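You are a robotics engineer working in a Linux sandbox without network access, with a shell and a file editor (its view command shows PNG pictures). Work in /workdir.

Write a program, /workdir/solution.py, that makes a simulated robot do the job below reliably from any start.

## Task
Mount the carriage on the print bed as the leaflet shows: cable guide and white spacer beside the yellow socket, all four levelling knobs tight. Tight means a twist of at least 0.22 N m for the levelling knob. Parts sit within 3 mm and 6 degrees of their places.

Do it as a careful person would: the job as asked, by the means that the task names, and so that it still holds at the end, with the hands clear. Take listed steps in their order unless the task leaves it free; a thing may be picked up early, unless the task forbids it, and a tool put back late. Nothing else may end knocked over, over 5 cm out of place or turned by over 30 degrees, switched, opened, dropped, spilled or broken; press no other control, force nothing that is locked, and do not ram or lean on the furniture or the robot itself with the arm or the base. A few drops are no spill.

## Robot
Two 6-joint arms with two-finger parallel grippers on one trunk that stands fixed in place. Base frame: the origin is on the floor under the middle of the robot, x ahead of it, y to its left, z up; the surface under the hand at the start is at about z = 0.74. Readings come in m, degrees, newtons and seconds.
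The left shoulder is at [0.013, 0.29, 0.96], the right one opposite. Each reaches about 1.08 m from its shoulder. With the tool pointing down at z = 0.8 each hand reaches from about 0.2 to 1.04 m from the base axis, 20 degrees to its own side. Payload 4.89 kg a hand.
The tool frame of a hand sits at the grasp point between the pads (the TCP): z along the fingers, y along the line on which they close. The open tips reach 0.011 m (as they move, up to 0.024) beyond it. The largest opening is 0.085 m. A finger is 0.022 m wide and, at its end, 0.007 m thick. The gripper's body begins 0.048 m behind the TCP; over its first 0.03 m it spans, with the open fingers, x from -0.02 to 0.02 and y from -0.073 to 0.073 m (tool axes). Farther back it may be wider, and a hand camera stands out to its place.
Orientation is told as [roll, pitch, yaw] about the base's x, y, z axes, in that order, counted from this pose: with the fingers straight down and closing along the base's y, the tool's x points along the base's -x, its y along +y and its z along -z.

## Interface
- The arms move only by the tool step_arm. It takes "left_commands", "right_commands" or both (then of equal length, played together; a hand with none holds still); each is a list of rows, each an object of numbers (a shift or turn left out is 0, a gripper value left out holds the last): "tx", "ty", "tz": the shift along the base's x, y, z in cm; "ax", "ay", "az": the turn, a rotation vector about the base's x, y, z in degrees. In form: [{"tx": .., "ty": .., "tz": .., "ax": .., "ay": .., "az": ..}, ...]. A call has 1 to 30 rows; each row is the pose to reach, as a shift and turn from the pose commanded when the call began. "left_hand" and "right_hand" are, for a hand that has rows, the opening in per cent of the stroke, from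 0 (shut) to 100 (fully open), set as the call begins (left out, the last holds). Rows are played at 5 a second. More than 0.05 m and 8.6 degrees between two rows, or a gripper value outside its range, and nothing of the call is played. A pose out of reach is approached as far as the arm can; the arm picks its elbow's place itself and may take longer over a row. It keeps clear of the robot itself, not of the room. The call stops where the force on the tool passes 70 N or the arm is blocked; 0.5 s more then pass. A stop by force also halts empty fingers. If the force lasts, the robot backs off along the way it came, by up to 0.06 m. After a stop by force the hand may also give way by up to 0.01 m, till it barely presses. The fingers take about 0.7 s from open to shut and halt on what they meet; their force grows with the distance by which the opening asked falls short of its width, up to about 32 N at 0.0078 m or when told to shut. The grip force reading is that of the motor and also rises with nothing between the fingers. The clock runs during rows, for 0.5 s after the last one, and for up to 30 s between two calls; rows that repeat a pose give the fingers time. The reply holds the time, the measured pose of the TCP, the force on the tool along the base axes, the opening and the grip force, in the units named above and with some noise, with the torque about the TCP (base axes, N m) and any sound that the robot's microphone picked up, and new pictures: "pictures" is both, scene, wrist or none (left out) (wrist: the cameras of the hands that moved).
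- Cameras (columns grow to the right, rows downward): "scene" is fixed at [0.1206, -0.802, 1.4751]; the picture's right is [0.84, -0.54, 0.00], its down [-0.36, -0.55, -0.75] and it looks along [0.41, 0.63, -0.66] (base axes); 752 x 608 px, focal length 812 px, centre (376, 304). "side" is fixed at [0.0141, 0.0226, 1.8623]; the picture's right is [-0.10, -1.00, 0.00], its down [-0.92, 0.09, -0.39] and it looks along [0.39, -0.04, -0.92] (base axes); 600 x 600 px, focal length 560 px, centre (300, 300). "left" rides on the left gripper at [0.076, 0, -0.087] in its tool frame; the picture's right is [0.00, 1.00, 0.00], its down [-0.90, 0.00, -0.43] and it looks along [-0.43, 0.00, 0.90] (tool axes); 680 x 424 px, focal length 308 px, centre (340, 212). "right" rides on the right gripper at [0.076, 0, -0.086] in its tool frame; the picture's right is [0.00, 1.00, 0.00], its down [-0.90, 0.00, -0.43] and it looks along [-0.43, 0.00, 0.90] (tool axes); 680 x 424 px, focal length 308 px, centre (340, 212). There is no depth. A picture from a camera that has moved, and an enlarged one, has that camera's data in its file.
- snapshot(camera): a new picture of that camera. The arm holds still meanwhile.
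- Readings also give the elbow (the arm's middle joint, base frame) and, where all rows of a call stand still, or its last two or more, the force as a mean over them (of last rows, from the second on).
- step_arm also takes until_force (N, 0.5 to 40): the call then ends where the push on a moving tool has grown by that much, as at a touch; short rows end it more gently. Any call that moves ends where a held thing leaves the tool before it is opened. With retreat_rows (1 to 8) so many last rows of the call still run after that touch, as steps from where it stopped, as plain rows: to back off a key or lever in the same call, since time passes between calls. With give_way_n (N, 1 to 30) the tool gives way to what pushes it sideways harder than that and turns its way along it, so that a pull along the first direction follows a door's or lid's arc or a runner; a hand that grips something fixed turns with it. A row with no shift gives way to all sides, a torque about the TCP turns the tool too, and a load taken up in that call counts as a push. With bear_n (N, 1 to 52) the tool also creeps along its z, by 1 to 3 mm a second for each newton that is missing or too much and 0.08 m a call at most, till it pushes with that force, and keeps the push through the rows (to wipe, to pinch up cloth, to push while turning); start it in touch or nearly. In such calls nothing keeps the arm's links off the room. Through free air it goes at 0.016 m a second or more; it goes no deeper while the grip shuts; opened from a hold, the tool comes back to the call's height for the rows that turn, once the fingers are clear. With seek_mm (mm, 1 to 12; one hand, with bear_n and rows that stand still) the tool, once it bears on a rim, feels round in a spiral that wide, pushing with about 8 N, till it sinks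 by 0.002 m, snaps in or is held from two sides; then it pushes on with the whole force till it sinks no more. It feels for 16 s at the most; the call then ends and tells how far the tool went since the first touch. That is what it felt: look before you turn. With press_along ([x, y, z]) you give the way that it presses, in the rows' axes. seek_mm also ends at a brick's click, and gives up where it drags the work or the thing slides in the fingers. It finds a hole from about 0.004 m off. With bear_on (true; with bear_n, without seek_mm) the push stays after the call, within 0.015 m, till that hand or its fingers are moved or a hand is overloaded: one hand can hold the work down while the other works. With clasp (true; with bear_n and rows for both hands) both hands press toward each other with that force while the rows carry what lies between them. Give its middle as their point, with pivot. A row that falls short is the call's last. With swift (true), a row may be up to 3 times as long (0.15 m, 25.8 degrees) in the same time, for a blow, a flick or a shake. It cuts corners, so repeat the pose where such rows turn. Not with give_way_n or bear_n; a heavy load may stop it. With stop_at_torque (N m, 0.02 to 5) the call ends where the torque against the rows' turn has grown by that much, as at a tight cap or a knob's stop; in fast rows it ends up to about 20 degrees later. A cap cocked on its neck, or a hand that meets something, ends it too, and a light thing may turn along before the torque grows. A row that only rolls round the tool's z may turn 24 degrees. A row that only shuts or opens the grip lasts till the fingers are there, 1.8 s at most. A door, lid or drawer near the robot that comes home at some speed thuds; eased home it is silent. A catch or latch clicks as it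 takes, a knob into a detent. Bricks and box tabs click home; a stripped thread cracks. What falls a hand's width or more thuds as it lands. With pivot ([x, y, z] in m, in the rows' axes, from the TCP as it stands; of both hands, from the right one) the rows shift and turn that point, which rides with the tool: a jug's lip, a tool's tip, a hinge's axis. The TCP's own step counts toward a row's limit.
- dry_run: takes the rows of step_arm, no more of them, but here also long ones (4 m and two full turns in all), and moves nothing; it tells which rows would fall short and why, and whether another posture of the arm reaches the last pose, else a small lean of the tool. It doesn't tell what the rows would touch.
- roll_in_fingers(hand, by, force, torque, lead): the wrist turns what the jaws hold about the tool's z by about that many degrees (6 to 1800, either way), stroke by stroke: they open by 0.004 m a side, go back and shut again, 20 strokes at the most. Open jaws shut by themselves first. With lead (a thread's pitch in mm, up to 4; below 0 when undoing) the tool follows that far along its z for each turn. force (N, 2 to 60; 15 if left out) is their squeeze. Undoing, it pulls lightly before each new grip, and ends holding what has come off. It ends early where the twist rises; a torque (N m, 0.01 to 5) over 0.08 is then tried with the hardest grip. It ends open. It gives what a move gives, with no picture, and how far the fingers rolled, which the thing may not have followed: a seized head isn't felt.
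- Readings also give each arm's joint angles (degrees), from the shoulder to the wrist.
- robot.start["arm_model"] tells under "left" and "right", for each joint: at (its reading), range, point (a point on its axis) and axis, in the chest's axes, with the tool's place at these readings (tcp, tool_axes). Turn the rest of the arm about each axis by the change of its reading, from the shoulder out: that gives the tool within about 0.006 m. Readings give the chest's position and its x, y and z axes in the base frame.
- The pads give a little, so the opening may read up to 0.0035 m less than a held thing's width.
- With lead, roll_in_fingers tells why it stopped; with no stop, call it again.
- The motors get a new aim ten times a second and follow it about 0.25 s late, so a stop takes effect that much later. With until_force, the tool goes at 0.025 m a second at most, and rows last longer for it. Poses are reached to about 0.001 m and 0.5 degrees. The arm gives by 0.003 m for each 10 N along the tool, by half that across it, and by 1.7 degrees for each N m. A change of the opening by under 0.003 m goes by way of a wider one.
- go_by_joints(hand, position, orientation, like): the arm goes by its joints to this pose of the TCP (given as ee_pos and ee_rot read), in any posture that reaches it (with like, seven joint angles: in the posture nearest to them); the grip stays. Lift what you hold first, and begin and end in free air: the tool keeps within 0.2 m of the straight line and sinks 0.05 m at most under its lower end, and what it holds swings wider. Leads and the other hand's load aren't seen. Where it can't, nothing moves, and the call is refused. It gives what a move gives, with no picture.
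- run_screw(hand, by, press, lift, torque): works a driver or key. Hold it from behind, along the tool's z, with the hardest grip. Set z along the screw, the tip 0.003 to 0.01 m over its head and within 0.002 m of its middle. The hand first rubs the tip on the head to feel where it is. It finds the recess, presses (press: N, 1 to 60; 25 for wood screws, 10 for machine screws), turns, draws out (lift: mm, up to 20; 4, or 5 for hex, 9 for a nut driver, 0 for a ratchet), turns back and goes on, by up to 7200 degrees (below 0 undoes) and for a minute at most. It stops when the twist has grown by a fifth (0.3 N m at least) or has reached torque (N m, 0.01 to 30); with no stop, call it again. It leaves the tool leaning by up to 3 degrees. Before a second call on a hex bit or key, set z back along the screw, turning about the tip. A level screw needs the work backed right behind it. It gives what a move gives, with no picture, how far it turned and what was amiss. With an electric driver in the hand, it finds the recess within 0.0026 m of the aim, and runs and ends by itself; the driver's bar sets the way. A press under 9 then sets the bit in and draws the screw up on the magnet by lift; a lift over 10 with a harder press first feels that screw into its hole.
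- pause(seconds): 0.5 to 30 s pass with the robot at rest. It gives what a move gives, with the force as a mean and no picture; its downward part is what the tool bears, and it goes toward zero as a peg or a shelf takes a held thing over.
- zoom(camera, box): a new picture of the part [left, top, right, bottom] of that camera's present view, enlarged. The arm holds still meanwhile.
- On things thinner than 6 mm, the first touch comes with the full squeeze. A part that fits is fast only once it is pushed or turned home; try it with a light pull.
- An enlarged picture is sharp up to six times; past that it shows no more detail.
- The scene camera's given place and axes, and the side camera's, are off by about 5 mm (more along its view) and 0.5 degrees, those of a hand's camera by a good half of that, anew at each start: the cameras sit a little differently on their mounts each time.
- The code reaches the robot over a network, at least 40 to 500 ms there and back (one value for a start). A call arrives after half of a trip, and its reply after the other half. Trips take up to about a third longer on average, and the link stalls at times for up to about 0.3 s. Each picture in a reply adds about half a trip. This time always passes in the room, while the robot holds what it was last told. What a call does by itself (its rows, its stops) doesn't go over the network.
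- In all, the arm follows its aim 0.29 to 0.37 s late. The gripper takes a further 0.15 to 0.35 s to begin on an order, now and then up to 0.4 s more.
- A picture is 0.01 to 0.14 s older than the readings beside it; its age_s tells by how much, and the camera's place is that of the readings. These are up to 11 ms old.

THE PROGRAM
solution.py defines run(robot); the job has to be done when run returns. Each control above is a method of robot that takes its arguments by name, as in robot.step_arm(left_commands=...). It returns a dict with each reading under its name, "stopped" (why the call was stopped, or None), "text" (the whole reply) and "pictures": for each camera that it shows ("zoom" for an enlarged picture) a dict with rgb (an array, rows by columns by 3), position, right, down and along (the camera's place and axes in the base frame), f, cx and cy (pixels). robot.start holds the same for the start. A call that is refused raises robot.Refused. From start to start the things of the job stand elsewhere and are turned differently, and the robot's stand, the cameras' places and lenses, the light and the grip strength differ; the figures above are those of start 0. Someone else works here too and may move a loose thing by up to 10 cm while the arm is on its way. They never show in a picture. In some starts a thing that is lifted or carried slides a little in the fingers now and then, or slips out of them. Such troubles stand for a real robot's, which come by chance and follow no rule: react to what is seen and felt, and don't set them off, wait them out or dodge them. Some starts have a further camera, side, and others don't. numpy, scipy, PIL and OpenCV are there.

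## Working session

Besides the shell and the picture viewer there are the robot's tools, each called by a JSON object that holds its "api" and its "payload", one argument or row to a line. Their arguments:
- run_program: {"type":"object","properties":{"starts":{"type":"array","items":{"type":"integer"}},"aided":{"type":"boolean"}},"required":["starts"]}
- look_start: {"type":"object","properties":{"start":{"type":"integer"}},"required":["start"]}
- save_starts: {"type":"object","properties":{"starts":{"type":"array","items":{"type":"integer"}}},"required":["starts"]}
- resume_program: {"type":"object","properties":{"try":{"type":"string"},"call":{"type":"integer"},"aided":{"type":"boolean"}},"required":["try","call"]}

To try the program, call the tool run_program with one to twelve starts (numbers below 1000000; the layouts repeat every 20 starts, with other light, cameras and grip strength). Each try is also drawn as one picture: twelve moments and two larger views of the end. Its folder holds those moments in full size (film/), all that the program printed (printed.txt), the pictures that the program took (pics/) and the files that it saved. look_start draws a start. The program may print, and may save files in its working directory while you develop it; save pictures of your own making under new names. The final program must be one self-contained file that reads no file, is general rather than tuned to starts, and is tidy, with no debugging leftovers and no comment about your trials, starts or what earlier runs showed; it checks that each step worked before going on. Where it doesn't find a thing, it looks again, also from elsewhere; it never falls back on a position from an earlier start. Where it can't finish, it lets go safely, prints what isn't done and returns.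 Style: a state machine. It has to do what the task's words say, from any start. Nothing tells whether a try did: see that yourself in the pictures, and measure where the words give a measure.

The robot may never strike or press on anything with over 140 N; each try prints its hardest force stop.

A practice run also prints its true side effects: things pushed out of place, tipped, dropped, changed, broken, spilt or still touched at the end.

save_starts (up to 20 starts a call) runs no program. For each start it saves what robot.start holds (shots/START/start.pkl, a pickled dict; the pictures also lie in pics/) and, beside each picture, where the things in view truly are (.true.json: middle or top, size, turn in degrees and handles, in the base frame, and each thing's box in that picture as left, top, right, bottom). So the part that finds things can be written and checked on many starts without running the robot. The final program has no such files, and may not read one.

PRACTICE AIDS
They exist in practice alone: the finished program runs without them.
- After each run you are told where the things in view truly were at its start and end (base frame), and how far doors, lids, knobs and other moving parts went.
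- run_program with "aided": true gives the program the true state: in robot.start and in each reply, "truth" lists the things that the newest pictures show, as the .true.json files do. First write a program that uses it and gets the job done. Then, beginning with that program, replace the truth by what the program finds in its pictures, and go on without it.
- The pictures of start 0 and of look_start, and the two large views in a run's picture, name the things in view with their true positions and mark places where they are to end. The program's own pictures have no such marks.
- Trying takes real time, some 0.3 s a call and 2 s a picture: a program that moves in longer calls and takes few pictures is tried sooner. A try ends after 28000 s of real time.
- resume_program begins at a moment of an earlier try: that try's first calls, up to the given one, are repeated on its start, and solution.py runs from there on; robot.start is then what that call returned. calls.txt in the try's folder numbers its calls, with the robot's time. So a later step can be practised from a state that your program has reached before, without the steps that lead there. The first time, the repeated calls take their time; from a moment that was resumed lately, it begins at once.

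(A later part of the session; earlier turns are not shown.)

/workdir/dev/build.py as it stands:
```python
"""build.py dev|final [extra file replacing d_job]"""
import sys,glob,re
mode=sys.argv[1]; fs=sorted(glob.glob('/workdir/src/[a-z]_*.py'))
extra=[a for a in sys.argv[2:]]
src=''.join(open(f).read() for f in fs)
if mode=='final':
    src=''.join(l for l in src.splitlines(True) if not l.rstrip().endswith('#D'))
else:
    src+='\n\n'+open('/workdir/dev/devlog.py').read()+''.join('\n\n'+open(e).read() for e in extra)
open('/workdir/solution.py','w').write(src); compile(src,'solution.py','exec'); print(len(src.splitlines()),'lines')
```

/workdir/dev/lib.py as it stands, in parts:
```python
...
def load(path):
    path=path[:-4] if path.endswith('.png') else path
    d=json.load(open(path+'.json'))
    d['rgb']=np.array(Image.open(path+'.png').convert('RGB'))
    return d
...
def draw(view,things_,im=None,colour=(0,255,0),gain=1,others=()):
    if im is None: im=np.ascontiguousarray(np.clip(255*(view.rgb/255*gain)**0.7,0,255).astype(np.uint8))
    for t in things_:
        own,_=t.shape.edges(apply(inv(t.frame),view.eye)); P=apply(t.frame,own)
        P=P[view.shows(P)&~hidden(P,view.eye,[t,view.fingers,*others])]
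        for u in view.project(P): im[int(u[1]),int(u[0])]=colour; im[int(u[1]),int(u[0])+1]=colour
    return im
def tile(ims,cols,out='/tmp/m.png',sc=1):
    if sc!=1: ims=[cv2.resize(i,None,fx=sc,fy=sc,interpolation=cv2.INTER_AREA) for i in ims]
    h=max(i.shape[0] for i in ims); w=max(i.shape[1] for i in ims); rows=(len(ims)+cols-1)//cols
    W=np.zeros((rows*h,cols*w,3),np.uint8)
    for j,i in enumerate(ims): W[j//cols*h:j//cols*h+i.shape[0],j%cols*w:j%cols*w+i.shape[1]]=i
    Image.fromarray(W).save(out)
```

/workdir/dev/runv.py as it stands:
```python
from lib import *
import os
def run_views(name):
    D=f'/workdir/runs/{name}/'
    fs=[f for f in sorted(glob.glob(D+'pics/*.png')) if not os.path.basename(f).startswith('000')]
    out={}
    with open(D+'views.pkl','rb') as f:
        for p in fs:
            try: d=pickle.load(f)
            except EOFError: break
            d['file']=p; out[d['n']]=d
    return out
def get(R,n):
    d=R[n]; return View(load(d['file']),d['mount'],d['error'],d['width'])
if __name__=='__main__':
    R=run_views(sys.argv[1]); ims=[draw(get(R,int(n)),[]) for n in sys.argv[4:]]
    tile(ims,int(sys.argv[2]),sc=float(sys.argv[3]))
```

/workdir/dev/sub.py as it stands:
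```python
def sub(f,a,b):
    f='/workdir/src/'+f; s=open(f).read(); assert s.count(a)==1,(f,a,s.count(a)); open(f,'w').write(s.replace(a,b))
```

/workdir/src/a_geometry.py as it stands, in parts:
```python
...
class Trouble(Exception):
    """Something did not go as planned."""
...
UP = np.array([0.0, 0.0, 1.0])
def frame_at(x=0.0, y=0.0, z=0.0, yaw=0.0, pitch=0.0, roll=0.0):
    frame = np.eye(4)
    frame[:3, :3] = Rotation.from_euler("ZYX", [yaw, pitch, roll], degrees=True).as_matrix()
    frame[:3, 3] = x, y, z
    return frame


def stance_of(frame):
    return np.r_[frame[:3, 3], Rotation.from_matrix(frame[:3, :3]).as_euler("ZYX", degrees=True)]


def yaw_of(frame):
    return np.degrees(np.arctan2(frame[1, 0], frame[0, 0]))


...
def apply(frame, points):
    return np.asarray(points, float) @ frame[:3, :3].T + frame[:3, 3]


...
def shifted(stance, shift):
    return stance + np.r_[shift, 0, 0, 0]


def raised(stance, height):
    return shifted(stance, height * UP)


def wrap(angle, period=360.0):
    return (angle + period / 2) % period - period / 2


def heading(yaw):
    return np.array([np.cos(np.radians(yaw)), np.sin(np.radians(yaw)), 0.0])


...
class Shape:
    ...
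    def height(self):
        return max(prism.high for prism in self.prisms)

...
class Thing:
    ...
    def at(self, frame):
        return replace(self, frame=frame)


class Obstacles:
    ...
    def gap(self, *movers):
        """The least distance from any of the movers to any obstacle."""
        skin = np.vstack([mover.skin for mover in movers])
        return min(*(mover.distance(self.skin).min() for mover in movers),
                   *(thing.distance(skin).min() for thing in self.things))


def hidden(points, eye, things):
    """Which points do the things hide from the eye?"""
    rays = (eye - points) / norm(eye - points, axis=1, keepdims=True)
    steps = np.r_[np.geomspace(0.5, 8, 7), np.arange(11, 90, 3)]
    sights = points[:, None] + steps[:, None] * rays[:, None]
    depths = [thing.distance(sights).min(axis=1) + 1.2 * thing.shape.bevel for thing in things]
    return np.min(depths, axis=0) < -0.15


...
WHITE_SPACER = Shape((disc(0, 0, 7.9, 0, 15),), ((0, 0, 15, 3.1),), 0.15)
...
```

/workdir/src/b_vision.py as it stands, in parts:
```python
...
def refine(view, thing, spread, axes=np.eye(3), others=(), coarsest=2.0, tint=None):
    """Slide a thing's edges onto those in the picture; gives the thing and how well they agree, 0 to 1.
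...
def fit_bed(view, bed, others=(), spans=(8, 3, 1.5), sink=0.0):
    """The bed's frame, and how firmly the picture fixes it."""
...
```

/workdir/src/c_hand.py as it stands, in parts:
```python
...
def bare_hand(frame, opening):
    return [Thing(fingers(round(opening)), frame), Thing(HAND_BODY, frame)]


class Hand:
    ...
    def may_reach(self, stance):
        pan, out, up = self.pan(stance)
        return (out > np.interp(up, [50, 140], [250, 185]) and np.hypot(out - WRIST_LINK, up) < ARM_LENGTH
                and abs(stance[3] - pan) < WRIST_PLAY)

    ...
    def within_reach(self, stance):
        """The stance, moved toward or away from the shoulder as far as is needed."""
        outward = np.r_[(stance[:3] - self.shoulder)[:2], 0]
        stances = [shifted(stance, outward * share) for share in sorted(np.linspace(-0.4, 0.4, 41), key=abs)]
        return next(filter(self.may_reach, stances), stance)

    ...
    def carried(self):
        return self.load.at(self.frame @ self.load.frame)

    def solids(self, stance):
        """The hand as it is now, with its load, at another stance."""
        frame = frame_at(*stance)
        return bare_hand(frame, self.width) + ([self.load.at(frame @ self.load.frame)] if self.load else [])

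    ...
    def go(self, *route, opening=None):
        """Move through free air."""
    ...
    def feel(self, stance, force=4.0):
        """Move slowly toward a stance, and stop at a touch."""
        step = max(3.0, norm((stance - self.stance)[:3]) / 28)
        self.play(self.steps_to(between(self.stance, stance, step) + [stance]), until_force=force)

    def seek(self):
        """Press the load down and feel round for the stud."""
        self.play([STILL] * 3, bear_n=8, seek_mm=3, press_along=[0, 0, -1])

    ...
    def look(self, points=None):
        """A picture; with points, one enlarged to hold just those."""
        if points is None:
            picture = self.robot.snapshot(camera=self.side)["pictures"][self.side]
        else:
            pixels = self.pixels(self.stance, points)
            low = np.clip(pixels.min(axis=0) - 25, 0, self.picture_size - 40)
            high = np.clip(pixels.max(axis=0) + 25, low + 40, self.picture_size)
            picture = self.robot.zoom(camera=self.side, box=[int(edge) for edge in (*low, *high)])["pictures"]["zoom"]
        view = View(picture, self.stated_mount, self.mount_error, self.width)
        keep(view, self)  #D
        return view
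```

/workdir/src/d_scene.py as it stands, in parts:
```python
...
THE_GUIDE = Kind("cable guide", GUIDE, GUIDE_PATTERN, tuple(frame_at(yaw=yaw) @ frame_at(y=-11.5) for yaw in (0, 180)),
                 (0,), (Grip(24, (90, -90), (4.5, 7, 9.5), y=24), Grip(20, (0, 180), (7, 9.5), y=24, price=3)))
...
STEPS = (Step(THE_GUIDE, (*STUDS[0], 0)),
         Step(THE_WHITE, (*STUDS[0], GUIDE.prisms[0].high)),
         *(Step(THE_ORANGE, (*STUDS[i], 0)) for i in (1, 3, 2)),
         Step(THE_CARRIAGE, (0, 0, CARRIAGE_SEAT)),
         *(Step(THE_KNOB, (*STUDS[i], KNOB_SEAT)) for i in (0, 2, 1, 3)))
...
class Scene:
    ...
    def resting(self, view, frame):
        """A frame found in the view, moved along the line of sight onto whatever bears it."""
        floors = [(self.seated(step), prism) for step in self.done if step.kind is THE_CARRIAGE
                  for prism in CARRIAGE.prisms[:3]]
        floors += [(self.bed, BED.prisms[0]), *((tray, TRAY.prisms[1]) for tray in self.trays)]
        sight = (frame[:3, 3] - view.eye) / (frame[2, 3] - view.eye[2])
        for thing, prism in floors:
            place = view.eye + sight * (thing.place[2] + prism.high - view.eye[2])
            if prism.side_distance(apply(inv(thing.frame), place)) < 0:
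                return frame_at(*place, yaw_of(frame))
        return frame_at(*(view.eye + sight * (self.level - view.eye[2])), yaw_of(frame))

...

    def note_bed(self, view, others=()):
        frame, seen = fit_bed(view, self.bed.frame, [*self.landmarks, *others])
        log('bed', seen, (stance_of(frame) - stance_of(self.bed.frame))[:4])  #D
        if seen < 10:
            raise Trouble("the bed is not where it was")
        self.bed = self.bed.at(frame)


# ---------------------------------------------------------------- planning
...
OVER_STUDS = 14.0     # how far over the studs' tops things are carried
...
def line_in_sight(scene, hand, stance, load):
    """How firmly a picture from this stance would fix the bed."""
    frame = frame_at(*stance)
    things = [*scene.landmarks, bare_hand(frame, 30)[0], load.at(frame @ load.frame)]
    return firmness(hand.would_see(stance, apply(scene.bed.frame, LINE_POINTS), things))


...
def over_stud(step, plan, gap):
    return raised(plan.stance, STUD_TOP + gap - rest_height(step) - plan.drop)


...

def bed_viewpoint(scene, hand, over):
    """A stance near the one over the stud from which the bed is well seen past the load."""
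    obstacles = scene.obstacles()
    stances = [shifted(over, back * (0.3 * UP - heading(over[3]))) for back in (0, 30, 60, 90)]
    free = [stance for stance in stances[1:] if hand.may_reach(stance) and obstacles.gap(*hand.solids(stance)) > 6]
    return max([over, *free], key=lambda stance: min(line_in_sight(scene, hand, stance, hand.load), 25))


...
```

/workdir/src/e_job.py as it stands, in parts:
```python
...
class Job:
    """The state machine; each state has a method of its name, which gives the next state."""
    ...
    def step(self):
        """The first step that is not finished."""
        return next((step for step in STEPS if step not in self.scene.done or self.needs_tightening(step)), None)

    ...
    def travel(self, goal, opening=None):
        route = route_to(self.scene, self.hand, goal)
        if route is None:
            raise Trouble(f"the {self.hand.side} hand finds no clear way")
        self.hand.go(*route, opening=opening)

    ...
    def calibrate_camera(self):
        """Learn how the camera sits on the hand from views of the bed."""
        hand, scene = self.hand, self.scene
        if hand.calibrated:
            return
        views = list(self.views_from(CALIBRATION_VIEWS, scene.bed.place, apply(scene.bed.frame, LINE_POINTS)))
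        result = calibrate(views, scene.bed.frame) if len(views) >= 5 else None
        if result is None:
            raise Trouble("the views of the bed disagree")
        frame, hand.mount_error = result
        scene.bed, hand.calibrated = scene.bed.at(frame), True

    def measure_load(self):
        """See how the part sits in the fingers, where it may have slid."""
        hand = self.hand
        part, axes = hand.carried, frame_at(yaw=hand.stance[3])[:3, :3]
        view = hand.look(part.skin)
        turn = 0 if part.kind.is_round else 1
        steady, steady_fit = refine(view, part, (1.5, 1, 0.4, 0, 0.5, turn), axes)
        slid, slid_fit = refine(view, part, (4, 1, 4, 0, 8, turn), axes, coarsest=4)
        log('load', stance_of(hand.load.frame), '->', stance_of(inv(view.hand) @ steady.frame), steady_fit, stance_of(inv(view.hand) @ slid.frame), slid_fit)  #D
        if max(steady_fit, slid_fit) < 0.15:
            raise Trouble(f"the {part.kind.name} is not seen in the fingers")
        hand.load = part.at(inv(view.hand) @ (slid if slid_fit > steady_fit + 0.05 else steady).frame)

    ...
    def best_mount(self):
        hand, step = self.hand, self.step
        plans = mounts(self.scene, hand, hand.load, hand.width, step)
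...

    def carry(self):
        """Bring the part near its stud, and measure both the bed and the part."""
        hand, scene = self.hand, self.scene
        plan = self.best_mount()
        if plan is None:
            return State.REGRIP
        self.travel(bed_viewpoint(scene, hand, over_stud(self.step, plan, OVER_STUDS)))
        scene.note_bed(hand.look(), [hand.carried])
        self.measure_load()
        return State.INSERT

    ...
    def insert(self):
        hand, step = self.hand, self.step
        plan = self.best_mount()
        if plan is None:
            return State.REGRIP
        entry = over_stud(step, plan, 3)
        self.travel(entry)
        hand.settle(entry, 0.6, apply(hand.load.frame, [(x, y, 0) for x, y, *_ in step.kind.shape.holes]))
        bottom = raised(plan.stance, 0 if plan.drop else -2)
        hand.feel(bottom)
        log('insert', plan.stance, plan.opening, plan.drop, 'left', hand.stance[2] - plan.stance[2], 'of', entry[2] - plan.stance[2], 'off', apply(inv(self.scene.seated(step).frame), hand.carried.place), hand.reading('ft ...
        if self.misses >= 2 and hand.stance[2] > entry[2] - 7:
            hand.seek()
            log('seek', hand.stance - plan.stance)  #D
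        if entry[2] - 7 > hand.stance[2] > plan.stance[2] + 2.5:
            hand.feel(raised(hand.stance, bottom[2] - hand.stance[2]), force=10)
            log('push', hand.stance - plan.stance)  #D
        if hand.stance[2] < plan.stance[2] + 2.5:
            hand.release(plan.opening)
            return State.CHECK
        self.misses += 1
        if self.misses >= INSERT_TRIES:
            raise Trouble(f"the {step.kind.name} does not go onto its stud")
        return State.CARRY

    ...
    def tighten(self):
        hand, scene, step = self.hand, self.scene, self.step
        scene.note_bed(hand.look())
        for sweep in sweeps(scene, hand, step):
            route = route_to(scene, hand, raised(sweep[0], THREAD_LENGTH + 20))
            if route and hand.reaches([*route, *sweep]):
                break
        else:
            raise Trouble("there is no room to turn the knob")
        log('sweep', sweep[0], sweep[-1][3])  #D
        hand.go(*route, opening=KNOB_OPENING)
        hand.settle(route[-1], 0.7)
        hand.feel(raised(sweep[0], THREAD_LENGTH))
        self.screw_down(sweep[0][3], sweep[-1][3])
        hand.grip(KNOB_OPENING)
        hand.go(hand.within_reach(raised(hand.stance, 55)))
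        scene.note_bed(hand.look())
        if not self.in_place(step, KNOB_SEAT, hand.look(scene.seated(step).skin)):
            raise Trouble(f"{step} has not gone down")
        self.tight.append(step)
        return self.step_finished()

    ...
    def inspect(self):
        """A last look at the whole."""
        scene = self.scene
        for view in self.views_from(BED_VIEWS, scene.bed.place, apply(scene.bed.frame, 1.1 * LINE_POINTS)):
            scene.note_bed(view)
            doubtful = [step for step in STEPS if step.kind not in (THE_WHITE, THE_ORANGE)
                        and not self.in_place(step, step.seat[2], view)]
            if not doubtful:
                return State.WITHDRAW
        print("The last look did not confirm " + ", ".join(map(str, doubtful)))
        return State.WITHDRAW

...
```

```bash
cd /workdir && for s in 0 5; do echo == $s; grep -v "trays\|STATE\|   seen [^c]" runs/015_start$s/log.txt | awk -F'[][]' '$2>=125 && $2<=330' | grep -v "PIC.*right" | cut -c1-250 | head -78; done
```

```text
== 0
[125] bed 42 [ 0.72  0.01  0.   -0.07]
[125] load [  2.29   0.25 -32.06 -75.01  -1.08   4.08] -> [  2.38   0.28 -32.18 -75.04  -1.1    4.12] 0.38 [ -0.65  -0.11 -29.04 -75.01  -0.57   2.14] 0.36
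[130] settle 1 0.49
[131]    >> stopped in row 5 (right hand): the force on the tool changed by as much as was asked
[131] insert [496.34 156.59 782.75   0.61   4.26  -0.  ] 22.5 0 left 29.45 of 35.7 off [ 0.37 -0.13 29.45] [-0.9  0.2 -0.1]
[133] bed 42 [-0.38 -0.1   0.    0.09]
[133] load [  2.38   0.28 -32.18 -75.04  -1.1    4.12] -> [  2.44   0.31 -32.36 -75.06  -1.12   4.19] 0.37 [  2.48   0.27 -32.21 -75.07  -1.23   4.63] 0.37
[139] settle 2 0.55
[141]    >> stopped in row 4 (right hand): the force on the tool changed by as much as was asked
[141] insert [495.83 156.58 782.93   0.72   4.34  -0.  ] 22.5 0 left 29.17 of 35.7 off [ 0.46  0.11 29.18] [-0.1  0.3  1.1]
[149]    >> the right tool went since the first touch: [0.0029, 0.0002, -0.0333] | stopped in row 3 (right hand): it sank and bears again, or is held from two sides
[149] seek [ 3.37 -0.18 -4.13 -0.02 -0.04  0.3 ]
[152] in place the white spacer at (-80, 80) mm on the bed [0.78 0.32 0.   0.  ] 0.33
[168] grasp [ 533.03 -173.13  772.68   75.      0.      0.  ] 24.0
[175] settle 1 0.29
[179] shut 14.8 [-0.43 -0.27 -0.68 -0.1   0.1  -0.2 ] 31.7
[182] bed 68 [ 0.28 -0.02  0.   -0.08]
[182] load [  6.37   0.   -27.52 -75.     0.     0.  ] -> [  6.82   0.67 -27.75 -74.95  -0.13   0.17] 0.36 [  6.66   0.59 -27.59 -74.95  -0.16   0.32] 0.36
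[187] settle 1 0.56
[188]    >> stopped in row 4 (right hand): the force on the tool changed by as much as was asked
[188] insert [496.94  -9.92 775.25  75.57   0.2    0.08] 21.8 0 left 34.65 of 38.7 off [ 0.21 -0.37 34.62] [-0.1  1.3  0.2]
[190] bed 68 [ 0.17 -0.07  0.    0.01]
[190] load [  6.82   0.67 -27.75 -74.95  -0.13   0.17] -> [  7.19   0.6  -28.13 -74.9   -0.2    0.31] 0.36 [  7.39   0.58 -28.53 -74.9   -0.14   0.07] 0.35
[196] settle 2 0.53
[200]    >> stopped in row 15 (right hand): the force on the tool changed by as much as was asked
[200] insert [496.99 -10.26 775.64  75.53   0.35   0.12] 21.8 0 left -1.04 of 38.7 off [-0.48 -0.24 -1.06] [ 0.6  0.2 -0.2]
[203] in place the orange spacer at (80, 80) mm on the bed [ 0.36  0.02  0.   -0.  ] 0.35
[209] grasp [ 482.12 -277.64  772.68    0.      0.      0.  ] 24.0
[216] settle 1 0.38
[219] shut 16.1 [ 0.18 -0.16  0.02  0.2  -0.1   0.1 ] 31.6
[224] bed 52 [-0.3   0.48  0.   -0.01]
[224] load [ -0.18   0.   -28.22  -0.     0.     0.  ] -> [  0.32   0.26 -28.61  -0.01  -0.12  -0.03] 0.4 [  1.41   0.19 -30.55  -0.01   0.85  -0.03] 0.42
[230] settle 2 0.57
[234]    >> stopped in row 15 (right hand): the force on the tool changed by as much as was asked
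[234] insert [335.82 155.14 776.09   0.63   0.12   0.03] 23.1 0 left -0.59 of 38.7 off [ 0.16  0.34 -0.59] [-0.1  0.7  0.1]
[237] in place the orange spacer at (-80, -80) mm on the bed [ 0.38 -0.29  0.    0.  ] 0.34
[245] grasp [ 364.83 -361.03  772.68   75.      0.      0.  ] 24.0
[252] settle 1 0.21
[256] shut 15.3 [ 0.77  0.63 -0.68  0.    0.   -0.1 ] 31.2
[260] bed 62 [-0.08 -0.37  0.    0.02]
[260] load [ -6.8   -0.   -27.52 -75.     0.     0.  ] -> [ -6.87   0.14 -27.52 -74.95  -0.06  -0.08] 0.39 [ -7.14   0.02 -26.85 -74.95  -0.23   0.57] 0.4
[265] settle 1 0.51
[269]    >> stopped in row 15 (right hand): the force on the tool changed by as much as was asked
[269] insert [339.64   1.61 775.    75.59  -0.06   0.08] 22.3 0 left -0.2 of 38.7 off [ 0.31  0.01 -0.23] [-0.2 -0.1 -0.1]
[272] in place the orange spacer at (80, -80) mm on the bed [ 0.15  0.08  0.   -0.  ] 0.35
[281] PIC 39 left [487.1 175.2 950.4   0.   21.9  -0.1] 85.5
[285] PIC 40 left [506.7  46.8 930.4 -79.9  10.    0.2] 85.5
[289] PIC 41 left [346.8 136.  841.  -90.    0.2  -0.1] 85.5
[293] PIC 42 left [356.9  -3.6 950.7   0.  -17.9  -0.2] 85.5
[296] PIC 43 left [476.7   5.5 840.9   0.   -0.2   0.1] 85.5
[300] PIC 44 left [496.9 105.7 929.7  79.7   9.9  -0.1] 85.5
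[302] PIC 45 left [456.2 155.6 840.6  90.2   0.2   0.1] 85.5
[302] calib [416.83  75.94 746.63 -89.54   0.     0.  ] [-0.98 -2.7   3.52  0.27 -0.13  0.25] [208, 195, 177, 76, 86, 191, 100]
[308] PIC 46 left [ 448.7  405.3 1059.8    0.1   24.9    0.1] 85.5
[311] PIC 47 left [ 445.4  406.8 1059.1   -0.3    0.2    0.1] 85.5
[311]    seen carriage [439.15 365.11 754.63] 87 0 0.6 0.6
[311]    seen carriage [439.16 364.89 754.63] 87 0 0.59 0.59
[320] PIC 48 left [440.4 364.1 866.3  -2.8  -0.2  -0.1] 27.9
[320]    seen carriage [439.   364.98 754.63] 87 0 0.5 0.5
[320] grasp [439.   364.98 775.67  -3.2    0.     0.  ] 28.0
[325] settle 1 0.35
[329] shut 19.9 [ 0.5  -0.38 -0.47  0.3   0.3   0.2 ] 31.6
== 5
[125]    >> stopped in row 4 (right hand): the force on the tool changed by as much as was asked
[125] insert [700.71 106.09 779.82   9.42   0.19  -0.05] 22.6 0 left 32.08 of 35.7 off [-1.01  0.25 32.08] [ 0.5  0.6 -0.6]
[127] bed 42 [-0.21  0.14  0.   -0.  ]
[127] load [ -0.1   -0.34 -30.19   0.01  -0.19   0.05] -> [ -0.28  -0.39 -29.85   0.01  -0.25   0.05] 0.35 [ -0.02  -0.23 -31.42   0.01   7.09   0.05] 0.37
[133] settle 2 0.57
[136]    >> stopped in row 9 (right hand): the force on the tool changed by as much as was asked
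[136] insert [700.71 106.31 779.48   9.41   0.25  -0.05] 22.6 0 left 14.92 of 35.7 off [-0.37  0.54 14.92] [-0.6 -1.  -0.9]
[138] push [ 0.09  0.49  1.02  0.19 -0.15 -0.05]
[141] in place the white spacer at (-80, 80) mm on the bed [-0.46  0.27  0.   -0.  ] 0.33
[146] grasp [ 689.06 -146.37  767.84    0.      0.      0.  ] 24.0
[154] settle 2 0.82
[158] shut 16.1 [-0.06 -1.13 -1.04  0.4   0.2   0.3 ] 23.9
[160] bed 34 [ 0.29 -0.18  0.    0.02]
[160] load [  0.06   0.   -27.17  -0.     0.     0.  ] -> [  0.76  -0.31 -26.85  -0.03   0.01  -0.03] 0.42 [  0.4   -0.32 -26.24  -0.03  -0.98  -0.03] 0.41
[165] settle 1 0.56
[169]    >> stopped in row 15 (right hand): the force on the tool changed by as much as was asked
[169] insert [726.14 -51.79 773.49  -5.53  -0.01   0.03] 23.1 0 left -0.09 of 38.7 off [-0.03  0.3  -0.09] [-0.8 -0.4  0. ]
[172] in place the orange spacer at (80, 80) mm on the bed [0.04 0.14 0.   0.  ] 0.31
[177] grasp [ 699.05 -292.14  771.84    0.      0.      0.  ] 24.0
[184] settle 2 0.89
[188] shut 16.1 [ 0.05  1.44  0.46  0.   -0.1   0.3 ] 23.7
[193] bed 51 [ 0.01 -0.11  0.    0.03]
[193] load [ -0.05   0.   -28.65   0.     0.     0.  ] -> [  0.54  -0.29 -28.44  -0.03  -0.15   0.01] 0.42 [  0.33  -0.36 -27.73  -0.03  -1.72   0.01] 0.44
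[199] settle 2 0.14
[203]    >> stopped in row 15 (right hand): the force on the tool changed by as much as was asked
[203] insert [542.33  79.61 775.07  -5.5    0.15  -0.01] 23.1 0 left -0.27 of 38.7 off [ 0.99  0.13 -0.28] [-0.6 -0.4  0.6]
[206] in place the orange spacer at (-80, -80) mm on the bed [ 1.11  0.07  0.   -0.  ] 0.33
[212] grasp [ 569.71 -404.31  771.84    0.      0.      0.  ] 24.0
[219] settle 1 0.42
[223] shut 14.9 [-0.11  1.11 -0.64 -0.1   0.    0.1 ] 23.4
[227] bed 50 [0.09 0.13 0.   0.02]
[227] load [  0.12   0.   -27.56  -0.     0.     0.  ] -> [  0.61  -0.61 -27.36  -0.04  -0.04   0.04] 0.35 [  1.1   -0.58 -27.85  -0.04  -0.42   0.04] 0.35
[233] settle 2 0.54
[237]    >> stopped in row 15 (right hand): the force on the tool changed by as much as was asked
[237] insert [568.7  -77.75 774.    -5.47   0.04  -0.04] 21.9 0 left -0.5 of 38.7 off [ 0.8   0.89 -0.5 ] [0.5 0.4 0.2]
[240] in place the orange spacer at (80, -80) mm on the bed [0.46 0.9  0.   0.  ] 0.33
[250] PIC 36 left [705.6 113.3 950.5  -0.1  21.8   0.1] 85.3
[254] PIC 37 left [723.6 -16.3 928.7 -79.7  10.2  -0.1] 85.3
[257] PIC 38 left [564.6  72.9 839.2 -90.4  -0.1   0. ] 85.3
[262] PIC 39 left [576.  -65.6 950.4   0.2 -17.9   0. ] 85.3
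[264] PIC 40 left [694.8 -55.9 838.8   0.2  -0.1  -0.2] 85.3
[269] PIC 41 left [714.4  42.6 930.6  79.8  10.1   0. ] 85.3
[271] PIC 42 left [676.2  95.1 839.2  90.1  -0.2   0.1] 85.3
[271] calib [634.32  13.39 745.98 -80.4    0.     0.  ] [ 0.6  -1.66  1.34  0.12  0.34 -0.22] [197, 137, 170, 193, 117, 188, 66]
[278] PIC 43 left [ 664.2  342.6 1061.    -0.1   25.3   -0.2] 85.3
[280] PIC 44 left [ 663.8  343.6 1057.4    0.    -0.1    0.2] 85.3
[280]    seen carriage [629.72 313.33 753.98] 87 0 0.6 0.6
[280]    seen carriage [629.85 313.16 753.98] 87 0 0.59 0.59
[289] PIC 45 left [631.  313.9 864.7  -3.    0.   -0.2] 28.4
[289]    seen carriage [630.02 313.28 753.98] 87 0 0.48 0.48
[289] grasp [630.02 313.28 775.01  -3.25   0.     0.  ] 28.0
[294] settle 1 0.05
[298] shut 19.9 [-0.92  0.32  0.59 -0.15  0.2  -0.2 ] 23.5
[302] PIC 46 left [603.6   9.3 839.1   9.5   0.    0.1] 19.9
[302] bed 0 [-1.01 -0.21  0.    0.01]
[302] Trouble in CARRY: the bed is not where it was
[310]    >> stopped in row 8 (left hand): the force on the tool changed by as much as was asked
[329] leaflet [794.67   3.6  738.98   0.46 -63.     0.  ] 1.0
```

```bash
cd /workdir && grep -v "trays\|STATE\|   seen [^c]" runs/015_start0/log.txt | awk -F'[][]' '$2>=100 && $2<=125 || $2>=329 && $2<=350' | cut -c1-250; echo; grep -v "trays\|   seen [^c]" runs/015_start5/log.txt | awk -F'[][]' '$2>=560' | cut -c1-200 | head -50; cd dev && python - <<'E'
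from runv import *
R=run_views('015_start0'); R5=run_views('015_start5')
tile([draw(get(R,49),[]),draw(get(R5,46),[])],2)
E
```

```text
[101] PIC 17 right [ 435.7 -368.8  862.8   75.     0.     0.1] 24.2
[101] grasp [ 435.77 -368.59  772.68   75.      0.      0.  ] 24.0
[107] settle 1 0.37
[111] shut 15.5 [-0.67  0.39  0.72 -0.   -0.4  -0.3 ] 31.3
[117] PIC 18 right [496.7 156.7 825.5   0.7  -0.1   0.4] 15.5
[117] bed 42 [-0.27  0.12  0.   -0.02]
[117] PIC 19 right [496.7 156.7 825.5   0.7  -0.1   0.4] 15.5
[117] load [ -0.21   0.   -28.93 -75.     0.     0.  ] -> [ -0.83   0.39 -29.25 -74.99  -0.06   0.26] 0.29 [  2.29   0.25 -32.06 -75.01  -1.08   4.08] 0.37
[121] settle 1 0.32
[123]    >> stopped in row 4 (right hand): the force on the tool changed by as much as was asked
[123] insert [495.58 156.7  782.62   0.65   4.22  -0.01] 22.5 0 left 29.58 of 35.7 off [-0.41 -0.   29.58] [-0.4  0.  -0.6]
[125] PIC 20 right [495.3 156.8 828.8   0.7   4.1   0. ] 15.5
[125] bed 42 [ 0.72  0.01  0.   -0.07]
[125] PIC 21 right [495.3 156.8 828.8   0.7   4.1   0. ] 15.5
[125] load [  2.29   0.25 -32.06 -75.01  -1.08   4.08] -> [  2.38   0.28 -32.18 -75.04  -1.1    4.12] 0.38 [ -0.65  -0.11 -29.04 -75.01  -0.57   2.14] 0.36
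[329] shut 19.9 [ 0.5  -0.38 -0.47  0.3   0.3   0.2 ] 31.6
[333] PIC 49 left [387.4  77.  836.    0.6   0.    0. ] 19.9
[333] bed 0 [-1.67 -0.12  0.   -0.01]
[333] Trouble in CARRY: the bed is not where it was
[341]    >> stopped in row 10 (left hand): the force on the tool changed by as much as was asked

[561]    >> stopped in row 8 (left hand): the force on the tool changed by as much as was asked
[564] STATE FIND_BED the carriage at (0, 0) mm on the bed
[572] PIC 79 right [ 500.3 -101.7 1128.9    0.1   19.8    0.2] 85.2
[575] PIC 80 right [ 499.6  -98.8 1128.7   -0.1  -11.9    0. ] 85.2
[579] PIC 81 right [ 679.   -12.2 1099.3   -0.1  -11.9    0. ] 85.2
[579] leaflet [794.59   3.58 738.98   0.49 -63.     0.  ] 1.0
[581] PIC 82 right [663.7  13.8 999.5   0.    8.2   0.1] 85.2
[581] bed found [634.7   13.57 745.98   9.48   0.     0.  ] 54
[581] socket [0.09 0.1  0.09 1.46]
[581] STATE CHOOSE the carriage at (0, 0) mm on the bed
[581] STATE SURVEY the carriage at (0, 0) mm on the bed
[591] PIC 83 left [ 660.7  343.7 1058.9   -0.1   24.7    0. ] 84.6
[594] PIC 84 left [ 665.2  344.2 1060.2    0.3    0.1    0.1] 84.6
[594]    seen carriage [635.56 307.78 753.98] 88 0 0.6 0.6
[594]    seen carriage [635.5  307.52 753.98] 88 0 0.59 0.59
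[594] STATE CHOOSE the carriage at (0, 0) mm on the bed
[594] STATE APPROACH the carriage at (0, 0) mm on the bed
[602] PIC 85 left [638.4 306.5 865.3  -2.3  -0.1   0. ] 28.3
[602]    seen carriage [635.48 307.52 753.98] 88 0 0.48 0.48
[602] STATE GRASP the carriage at (0, 0) mm on the bed
[602] grasp [635.48 307.52 775.01  -2.45   0.     0.  ] 28.0
[609] settle 2 0.42
[613] shut 20.3 [ 0.02 -0.52 -0.51 -0.35  0.    0.1 ] 23.8
[613] STATE CARRY the carriage at (0, 0) mm on the bed
[616]    >> stopped in row 11 (left hand): the held thing left the tool
[616] Trouble in CARRY: the part slipped out of the fingers
[616] STATE RECOVER the carriage at (0, 0) mm on the bed
[618] STATE FIND_BED the carriage at (0, 0) mm on the bed
[627] PIC 86 right [ 500.6 -100.  1130.8    0.1   19.9   -0.3] 85.2
[630] PIC 87 right [ 499.8  -99.9 1128.     0.   -11.9    0.3] 85.2
[633] PIC 88 right [ 676.9  -14.2 1098.1   -0.   -11.9    0. ] 85.2
[633] leaflet [794.77   3.64 738.98   0.4  -63.     0.  ] 1.0
[636] PIC 89 right [664.4  10.3 999.2  -0.    8.1   0. ] 85.2
[636] bed found [634.91  13.91 745.98   9.49   0.     0.  ] 52
[636] socket [0.09 0.1  0.09 1.48]
[636] STATE CHOOSE the carriage at (0, 0) mm on the bed
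[636] STATE SURVEY the carriage at (0, 0) mm on the bed
[646] PIC 90 left [ 665.   344.4 1053.9   -0.3   24.9   -0.3] 85.0
[649] PIC 91 left [ 665.5  343.2 1062.1    0.1    0.     0.2] 85.0
[649]    seen carriage [623.54 201.12 753.98] 91 0 0.31 0.31
[649]    seen carriage [623.88 200.67 753.98] 92 0 0.31 0.31
[649] STATE CHOOSE the carriage at (0, 0) mm on the bed
[649] STATE APPROACH the carriage at (0, 0) mm on the bed
[658] PIC 92 left [621.6 199.3 867.1   1.6   0.1   0. ] 28.2
[658] Trouble in APPROACH: the carriage is not where it was
[658] STATE WITHDRAW the carriage at (0, 0) mm on the bed
```

View /tmp/m.png

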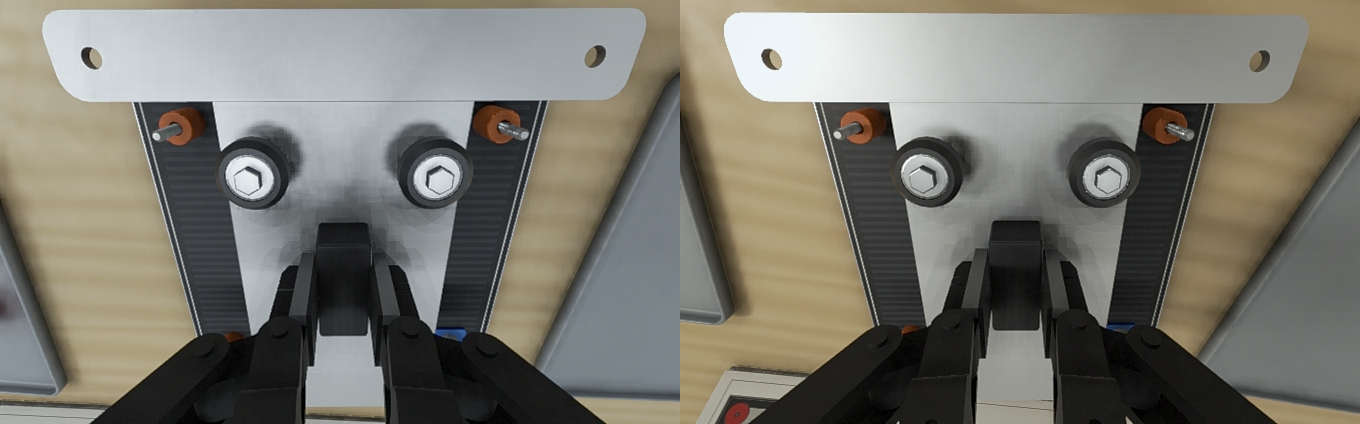

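View /workdir/runs/015_start5/film.png

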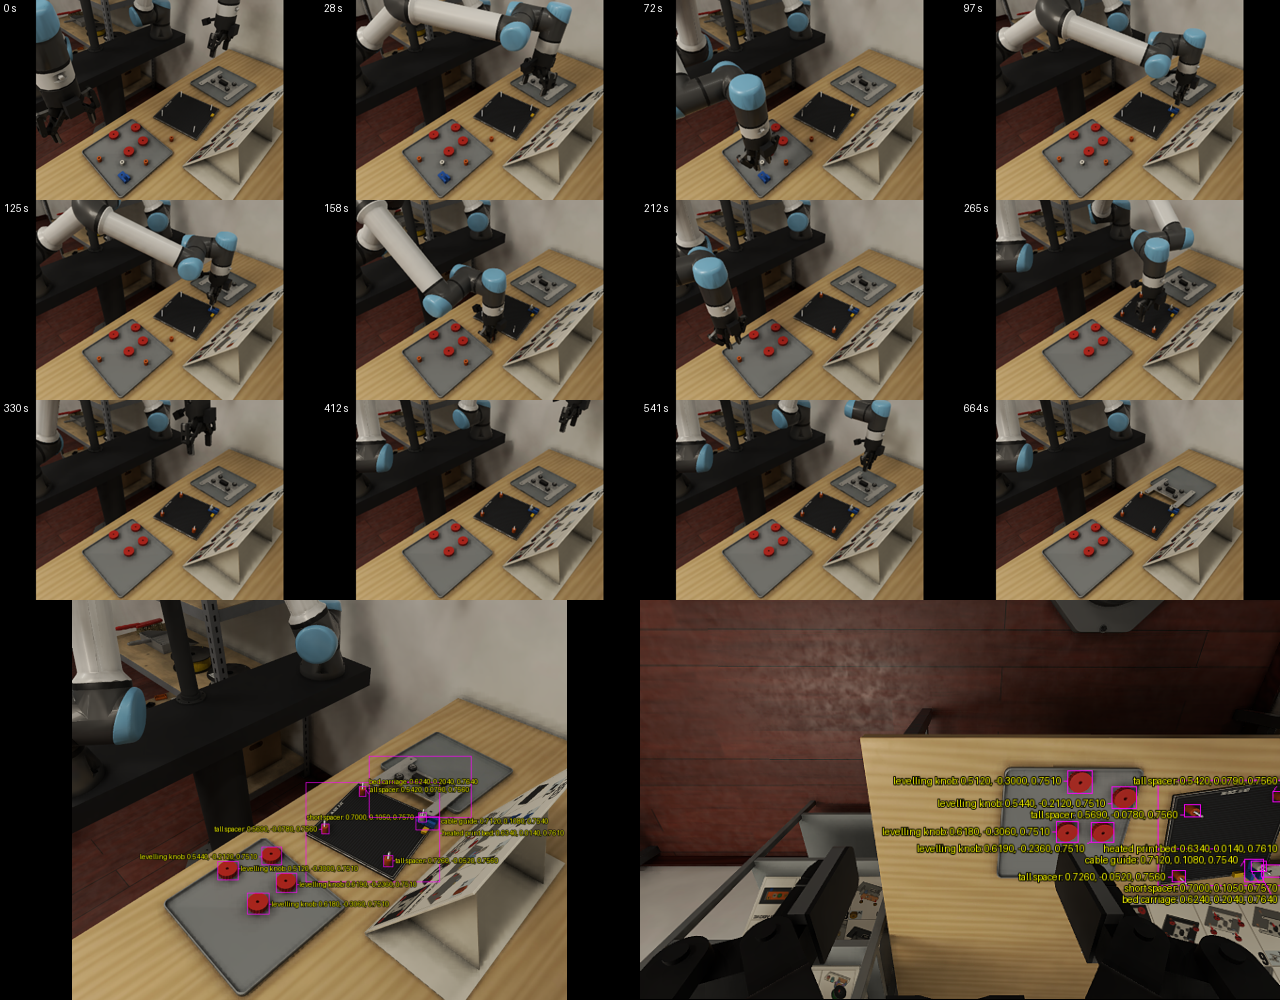

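```bash
cd /workdir && cat dev/truth.py; python -c "
import json;d=json.load(open('shots/0/pics/000_scene.true.json'));print(json.dumps(d)[:900])"; cd dev && python - <<'E'
from runv import *
R=run_views('015_start0'); ims=[]
for n,st in ((19,(-0.83,0.39,-29.25)),(19,(2.29,0.25,-32.06,0,4.2)),(21,(-0.65,-0.11,-29.04))):
    v=get(R,n); ims.append(draw(v,[Thing(WHITE_SPACER,v.hand@frame_at(*st))])[:,130:550])
tile(ims,3,sc=1.3)
E
```

```text
import json,glob,numpy as np,pickle
def things(s):
    T={}
    for f in glob.glob(f'/workdir/shots/{s}/pics/*.true.json'):
        d=json.load(open(f))
        d=d if isinstance(d,list) else d.get('things',d)
        for t in d: T[(t['name'],tuple(t['centre']))]=t
    return list(T.values())
{"time_s": 0.0, "things": [{"name": "heated print bed", "centre": [0.417, 0.076, 0.761], "size": [0.22, 0.22, 0.043], "yaw": -89.0, "tilt": 0, "foot_top_z": [0.74, 0.783], "box": [112, 208, 319, 351]}, {"name": "cable guide", "centre": [0.487, -0.343, 0.751], "size": [0.024, 0.045, 0.015], "yaw": -97.0, "tilt": 0, "foot_top_z": [0.744, 0.759], "box": [403, 425, 447, 461]}, {"name": "short spacer", "centre": [0.436, -0.369, 0.751], "size": [0.016, 0.016, 0.015], "yaw": -72.0, "tilt": 0, "foot_top_z": [0.744, 0.759], "box": [394, 469, 409, 489]}, {"name": "tall spacer", "centre": [0.535, -0.167, 0.753], "size": [0.016, 0.016, 0.018], "yaw": -80.0, "tilt": 0, "foot_top_z": [0.744, 0.762], "box": [369, 328, 382, 346]}, {"name": "tall spacer", "centre": [0.483, -0.278, 0.753], "size": [0.016, 0.016, 0.018], "yaw": -42.0, "tilt": 0, "foot_top_z": [0.744, 0.762], "box": [383, 398, 397, 418]}, {
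```

View /tmp/m.png

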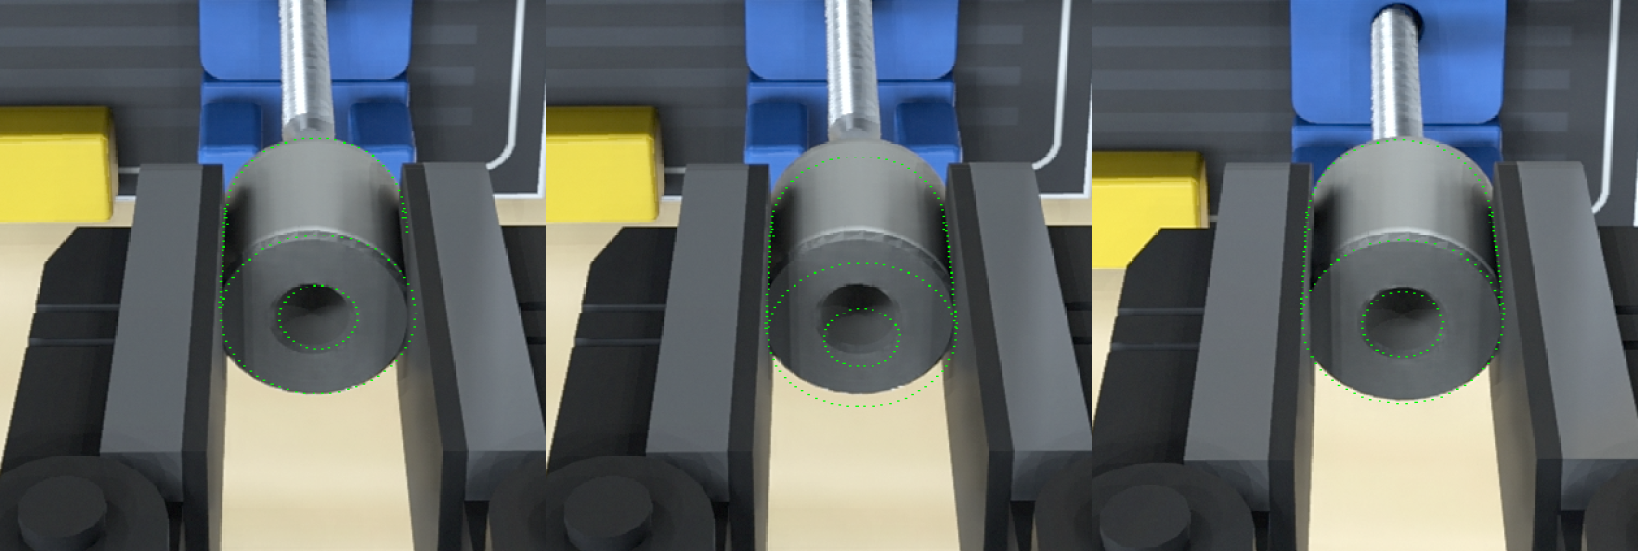

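```bash
cd /workdir/dev && python - <<'E'
from sub import sub
sub('a_geometry.py',"steps = np.r_[np.geomspace(0.5, 8, 7), np.arange(11, 90, 3)]","steps = np.r_[np.geomspace(0.5, 8, 7), np.arange(11, 90, 3), np.arange(90, 220, 10)]")
sub('d_scene.py','''    def note_bed(self, view, others=()):
        frame, seen = fit_bed(view, self.bed.frame, [*self.landmarks, *others])
        log('bed', seen, (stance_of(frame) - stance_of(self.bed.frame))[:4])  #D
        if seen < 10:
            raise Trouble("the bed is not where it was")
        self.bed = self.bed.at(frame)
''','''    def note_bed(self, view, others=()):
        """Bring the bed's frame up to date; tells whether the view fixed it."""
        frame, seen = fit_bed(view, self.bed.frame, [*self.landmarks, *others])
        log('bed', seen, (stance_of(frame) - stance_of(self.bed.frame))[:4])  #D
        if seen >= 10:
            self.bed = self.bed.at(frame)
        return seen >= 10
''')
sub('d_scene.py','''    things = [*scene.landmarks, bare_hand(frame, 30)[0], load.at(frame @ load.frame)]
''','''    things = [*scene.landmarks, bare_hand(frame, 40)[0], *([load.at(frame @ load.frame)] if load else [])]
''')
sub('d_scene.py','''def bed_viewpoint(scene, hand, over):
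    """A stance near the one over the stud from which the bed is well seen past the load."""
    obstacles = scene.obstacles()
    stances = [shifted(over, back * (0.3 * UP - heading(over[3]))) for back in (0, 30, 60, 90)]
    free = [stance for stance in stances[1:] if hand.may_reach(stance) and obstacles.gap(*hand.solids(stance)) > 6]
    return max([over, *free], key=lambda stance: min(line_in_sight(scene, hand, stance, hand.load), 25))
''','''def bed_viewpoints(scene, hand, near):
    """Stances near the one given from which the bed is seen past the load, the best first."""
    obstacles = scene.obstacles()
    stances = [shifted(near, 0.3 * abs(ahead) * UP + ahead * heading(near[3])) for ahead in (-30, -60, 40, -90, 80)]
    free = [stance for stance in stances if hand.may_reach(stance) and obstacles.gap(*hand.solids(stance)) > 6]
    log('viewpoints', [line_in_sight(scene, hand, stance, hand.load) for stance in [near, *free]])  #D
    return sorted([near, *free], key=lambda stance: -min(line_in_sight(scene, hand, stance, hand.load), 20))
''')
sub('e_job.py','''    def measure_load(self):
        """See how the part sits in the fingers, where it may have slid."""
        hand = self.hand
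        part, axes = hand.carried, frame_at(yaw=hand.stance[3])[:3, :3]
        view = hand.look(part.skin)
        turn = 0 if part.kind.is_round else 1
        steady, steady_fit = refine(view, part, (1.5, 1, 0.4, 0, 0.5, turn), axes)
        slid, slid_fit = refine(view, part, (4, 1, 4, 0, 8, turn), axes, coarsest=4)
''','''    def measure_bed(self, near):
        hand = self.hand
        for stance in bed_viewpoints(self.scene, hand, near)[:4]:
            self.travel(stance)
            if self.scene.note_bed(hand.look(), [hand.carried] if hand.load else []):
                return
        raise Trouble("the bed is not where it was")

    def measure_load(self):
        """See how the part sits in the fingers; it is taken to have slid only if that fits clearly better."""
        hand = self.hand
        part, axes = hand.carried, frame_at(yaw=hand.stance[3])[:3, :3]
        view = hand.look(part.skin)
        turn = 0 if part.kind.is_round else 1
        slid, slid_fit = refine(view, part, (4, 1, 4, 0, 8, turn), axes, coarsest=4)
        level = part.at(frame_at(*(on_sight(view.eye, slid.middle, part.middle[2]) - part.middle)) @ part.frame)
        steady, steady_fit = max((refine(view, start, (1.5, 0.7, 0.4, 0, 0.5, turn), axes, coarsest=coarsest)
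                                  for start, coarsest in ((part, 2), (level, 0.5))), key=lambda fit: fit[1])
''')
sub('e_job.py',"""        log('load', stance_of(hand.load.frame), '->', stance_of(inv(view.hand) @ steady.frame), steady_fit, stance_of(inv(view.hand) @ slid.frame), slid_fit)  #D""",
"""        log_load(hand, view, steady, steady_fit, slid, slid_fit)  #D""")
sub('e_job.py','''        self.travel(bed_viewpoint(scene, hand, over_stud(self.step, plan, OVER_STUDS)))
        scene.note_bed(hand.look(), [hand.carried])
''','''        self.measure_bed(over_stud(self.step, plan, OVER_STUDS))
''')
sub('e_job.py','''        hand, scene = self.hand, self.scene
        plan = self.best_mount()
''','''        plan = self.best_mount()
''')
sub('e_job.py','''        entry = over_stud(step, plan, 3)
''','''        entry, touch = over_stud(step, plan, 4), over_stud(step, plan, 0)
''')
sub('e_job.py','''        hand.feel(bottom)
''','''        hand.feel(bottom, force=8 if step.kind.is_round else 4)
''')
sub('e_job.py','''        if self.misses >= 2 and hand.stance[2] > entry[2] - 7:
            hand.seek()
            log('seek', hand.stance - plan.stance)  #D
        if entry[2] - 7 > hand.stance[2] > plan.stance[2] + 2.5:
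''','''        if self.misses >= 2 and hand.stance[2] > touch[2] - 6:
            hand.seek()
            log('seek', hand.stance - plan.stance)  #D
        if touch[2] - 6 > hand.stance[2] > plan.stance[2] + 2.5:
''')
sub('e_job.py','''        self.misses += 1
''','''        if 1.5 < abs(hand.stance[2] - touch[2]) < 6:
            hand.correct_load_height(touch[2] - hand.stance[2])
        self.misses += 1
''')
sub('c_hand.py','''    def solids(self, stance):
''','''    def correct_load_height(self, change):
        """Take the load to be that much higher than was thought, on the camera's line of sight."""
        part = self.carried
        middle = on_sight(apply(self.frame, self.stated_mount[:3, 3]), part.middle, part.middle[2] + change)
        self.load = part.at(inv(self.frame) @ frame_at(*(middle - part.middle)) @ part.frame)

    def solids(self, stance):
''')
sub('a_geometry.py','''def wrap(angle''','''def on_sight(eye, point, height):
    """Where the line from the eye through the point is at this height."""
    return eye + (point - eye) * (height - eye[2]) / (point[2] - eye[2])


def wrap(angle''')
sub('d_scene.py','''        sight = (frame[:3, 3] - view.eye) / (frame[2, 3] - view.eye[2])
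        for thing, prism in floors:
            place = view.eye + sight * (thing.place[2] + prism.high - view.eye[2])
''','''        for thing, prism in floors:
            place = on_sight(view.eye, frame[:3, 3], thing.place[2] + prism.high)
''')
sub('d_scene.py',"frame_at(*(view.eye + sight * (self.level - view.eye[2])), yaw_of(frame))","frame_at(*on_sight(view.eye, frame[:3, 3], self.level), yaw_of(frame))")
sub('e_job.py','''        scene.note_bed(hand.look())
        for sweep''','''        self.measure_bed(hand.stance)
        for sweep''')
sub('e_job.py','''        hand.go(hand.within_reach(raised(hand.stance, 55)))
        scene.note_bed(hand.look())
''','''        self.measure_bed(hand.within_reach(raised(hand.stance, 55)))
''')
sub('e_job.py','''            scene.note_bed(view)
            doubtful''','''            scene.note_bed(view)
            doubtful''')
sub('c_hand.py','''            picture = self.robot.snapshot(camera=self.side)["pictures"][self.side]
''','''            reply = self.robot.snapshot(camera=self.side)
            picture = reply["pictures"][self.side]
''')
sub('c_hand.py','''            picture = self.robot.zoom(camera=self.side, box=[int(edge) for edge in (*low, *high)])["pictures"]["zoom"]
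''','''            reply = self.robot.zoom(camera=self.side, box=[int(edge) for edge in (*low, *high)])
            picture = reply["pictures"]["zoom"]
''')
sub('c_hand.py',"keep(view, self)  #D","keep(view, self, reply)  #D")
E
cat > devlog.py <<'E'
np.set_printoptions(precision=2, suppress=True, linewidth=220)
import warnings; warnings.simplefilter('always')
_T = [0.0, 0]
def log(*a):
    with open('log.txt', 'a') as f: print('[%.0f]' % _T[0], *[round(x, 2) if isinstance(x, float) else x for x in a], file=f)
def trace(hand):
    r = hand.reply
    _T[0] = r['time']
    odd = [l for l in r['text'].split('\n') if not l.startswith(('left_', 'right_', 'chest', 'time', 'left joints', 'right joints', 'truth')) and l.strip()]
    if odd and r['time'] > 0: log('   >>', ' | '.join(odd)[:230].replace("; the commanded pose now lies on the row's line, as far along as the tool got", '').replace('; the commanded pose is now the measured one', '').replace('the force on the tool changed by as much as was asked', 'touch'))
_N = [0]
_TRUTH = [None]
def keep(view, hand, reply):
    import pickle
    _N[0] += 1
    _TRUTH[0] = reply.get('truth')
    log('PIC', _N[0], hand.side, hand.stance, hand.width)
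    job = _JOB[0]
    fr = lambda t: t and t.frame
    with open('views.pkl', 'ab') as f:
        pickle.dump(dict(n=_N[0], side=hand.side, mount=hand.stated_mount, error=hand.mount_error, width=hand.width, load=hand.load and (hand.load.kind.name, hand.load.frame),
                         truth=_TRUTH[0], bed=fr(job.scene.bed), leaflet=fr(job.scene.leaflet), trays=[t.frame for t in job.scene.trays], stance=hand.stance,
                         loose=[(p.kind.name, p.frame) for p in job.scene.loose], done=[STEPS.index(s) for s in job.scene.done]), f)
def brief(part, frame):
    f = inv(frame) @ part.frame
    return np.r_[apply(inv(frame), part.middle), np.degrees(np.arctan2(f[0, 2], f[2, 2]))].round(1)
def log_load(hand, view, steady, a, slid, b):
    t = ''
    if _TRUTH[0]:
        th = min(_TRUTH[0], key=lambda t: norm(1000 * np.array(t['centre']) - hand.carried.middle))
        mid = hand.carried.middle if hand.load.kind is not THE_GUIDE else apply(hand.carried.frame, [0, 11.5, 7.5])
        t = ('TRUE-was', ((1000 * np.array(th['centre']) - mid) @ view.hand[:3, :3]).round(1), th['tilt'])
    w = brief(hand.carried, hand.frame)
    log('load', w, 'steady', (brief(steady, view.hand) - w).round(1), a, 'slid', (brief(slid, view.hand) - w).round(1), b, *t)
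_JOB = [None]
def run(robot):
    _JOB[0] = Job(robot)
    _JOB[0].run()
E
python build.py dev
```

```text
1485 lines
```

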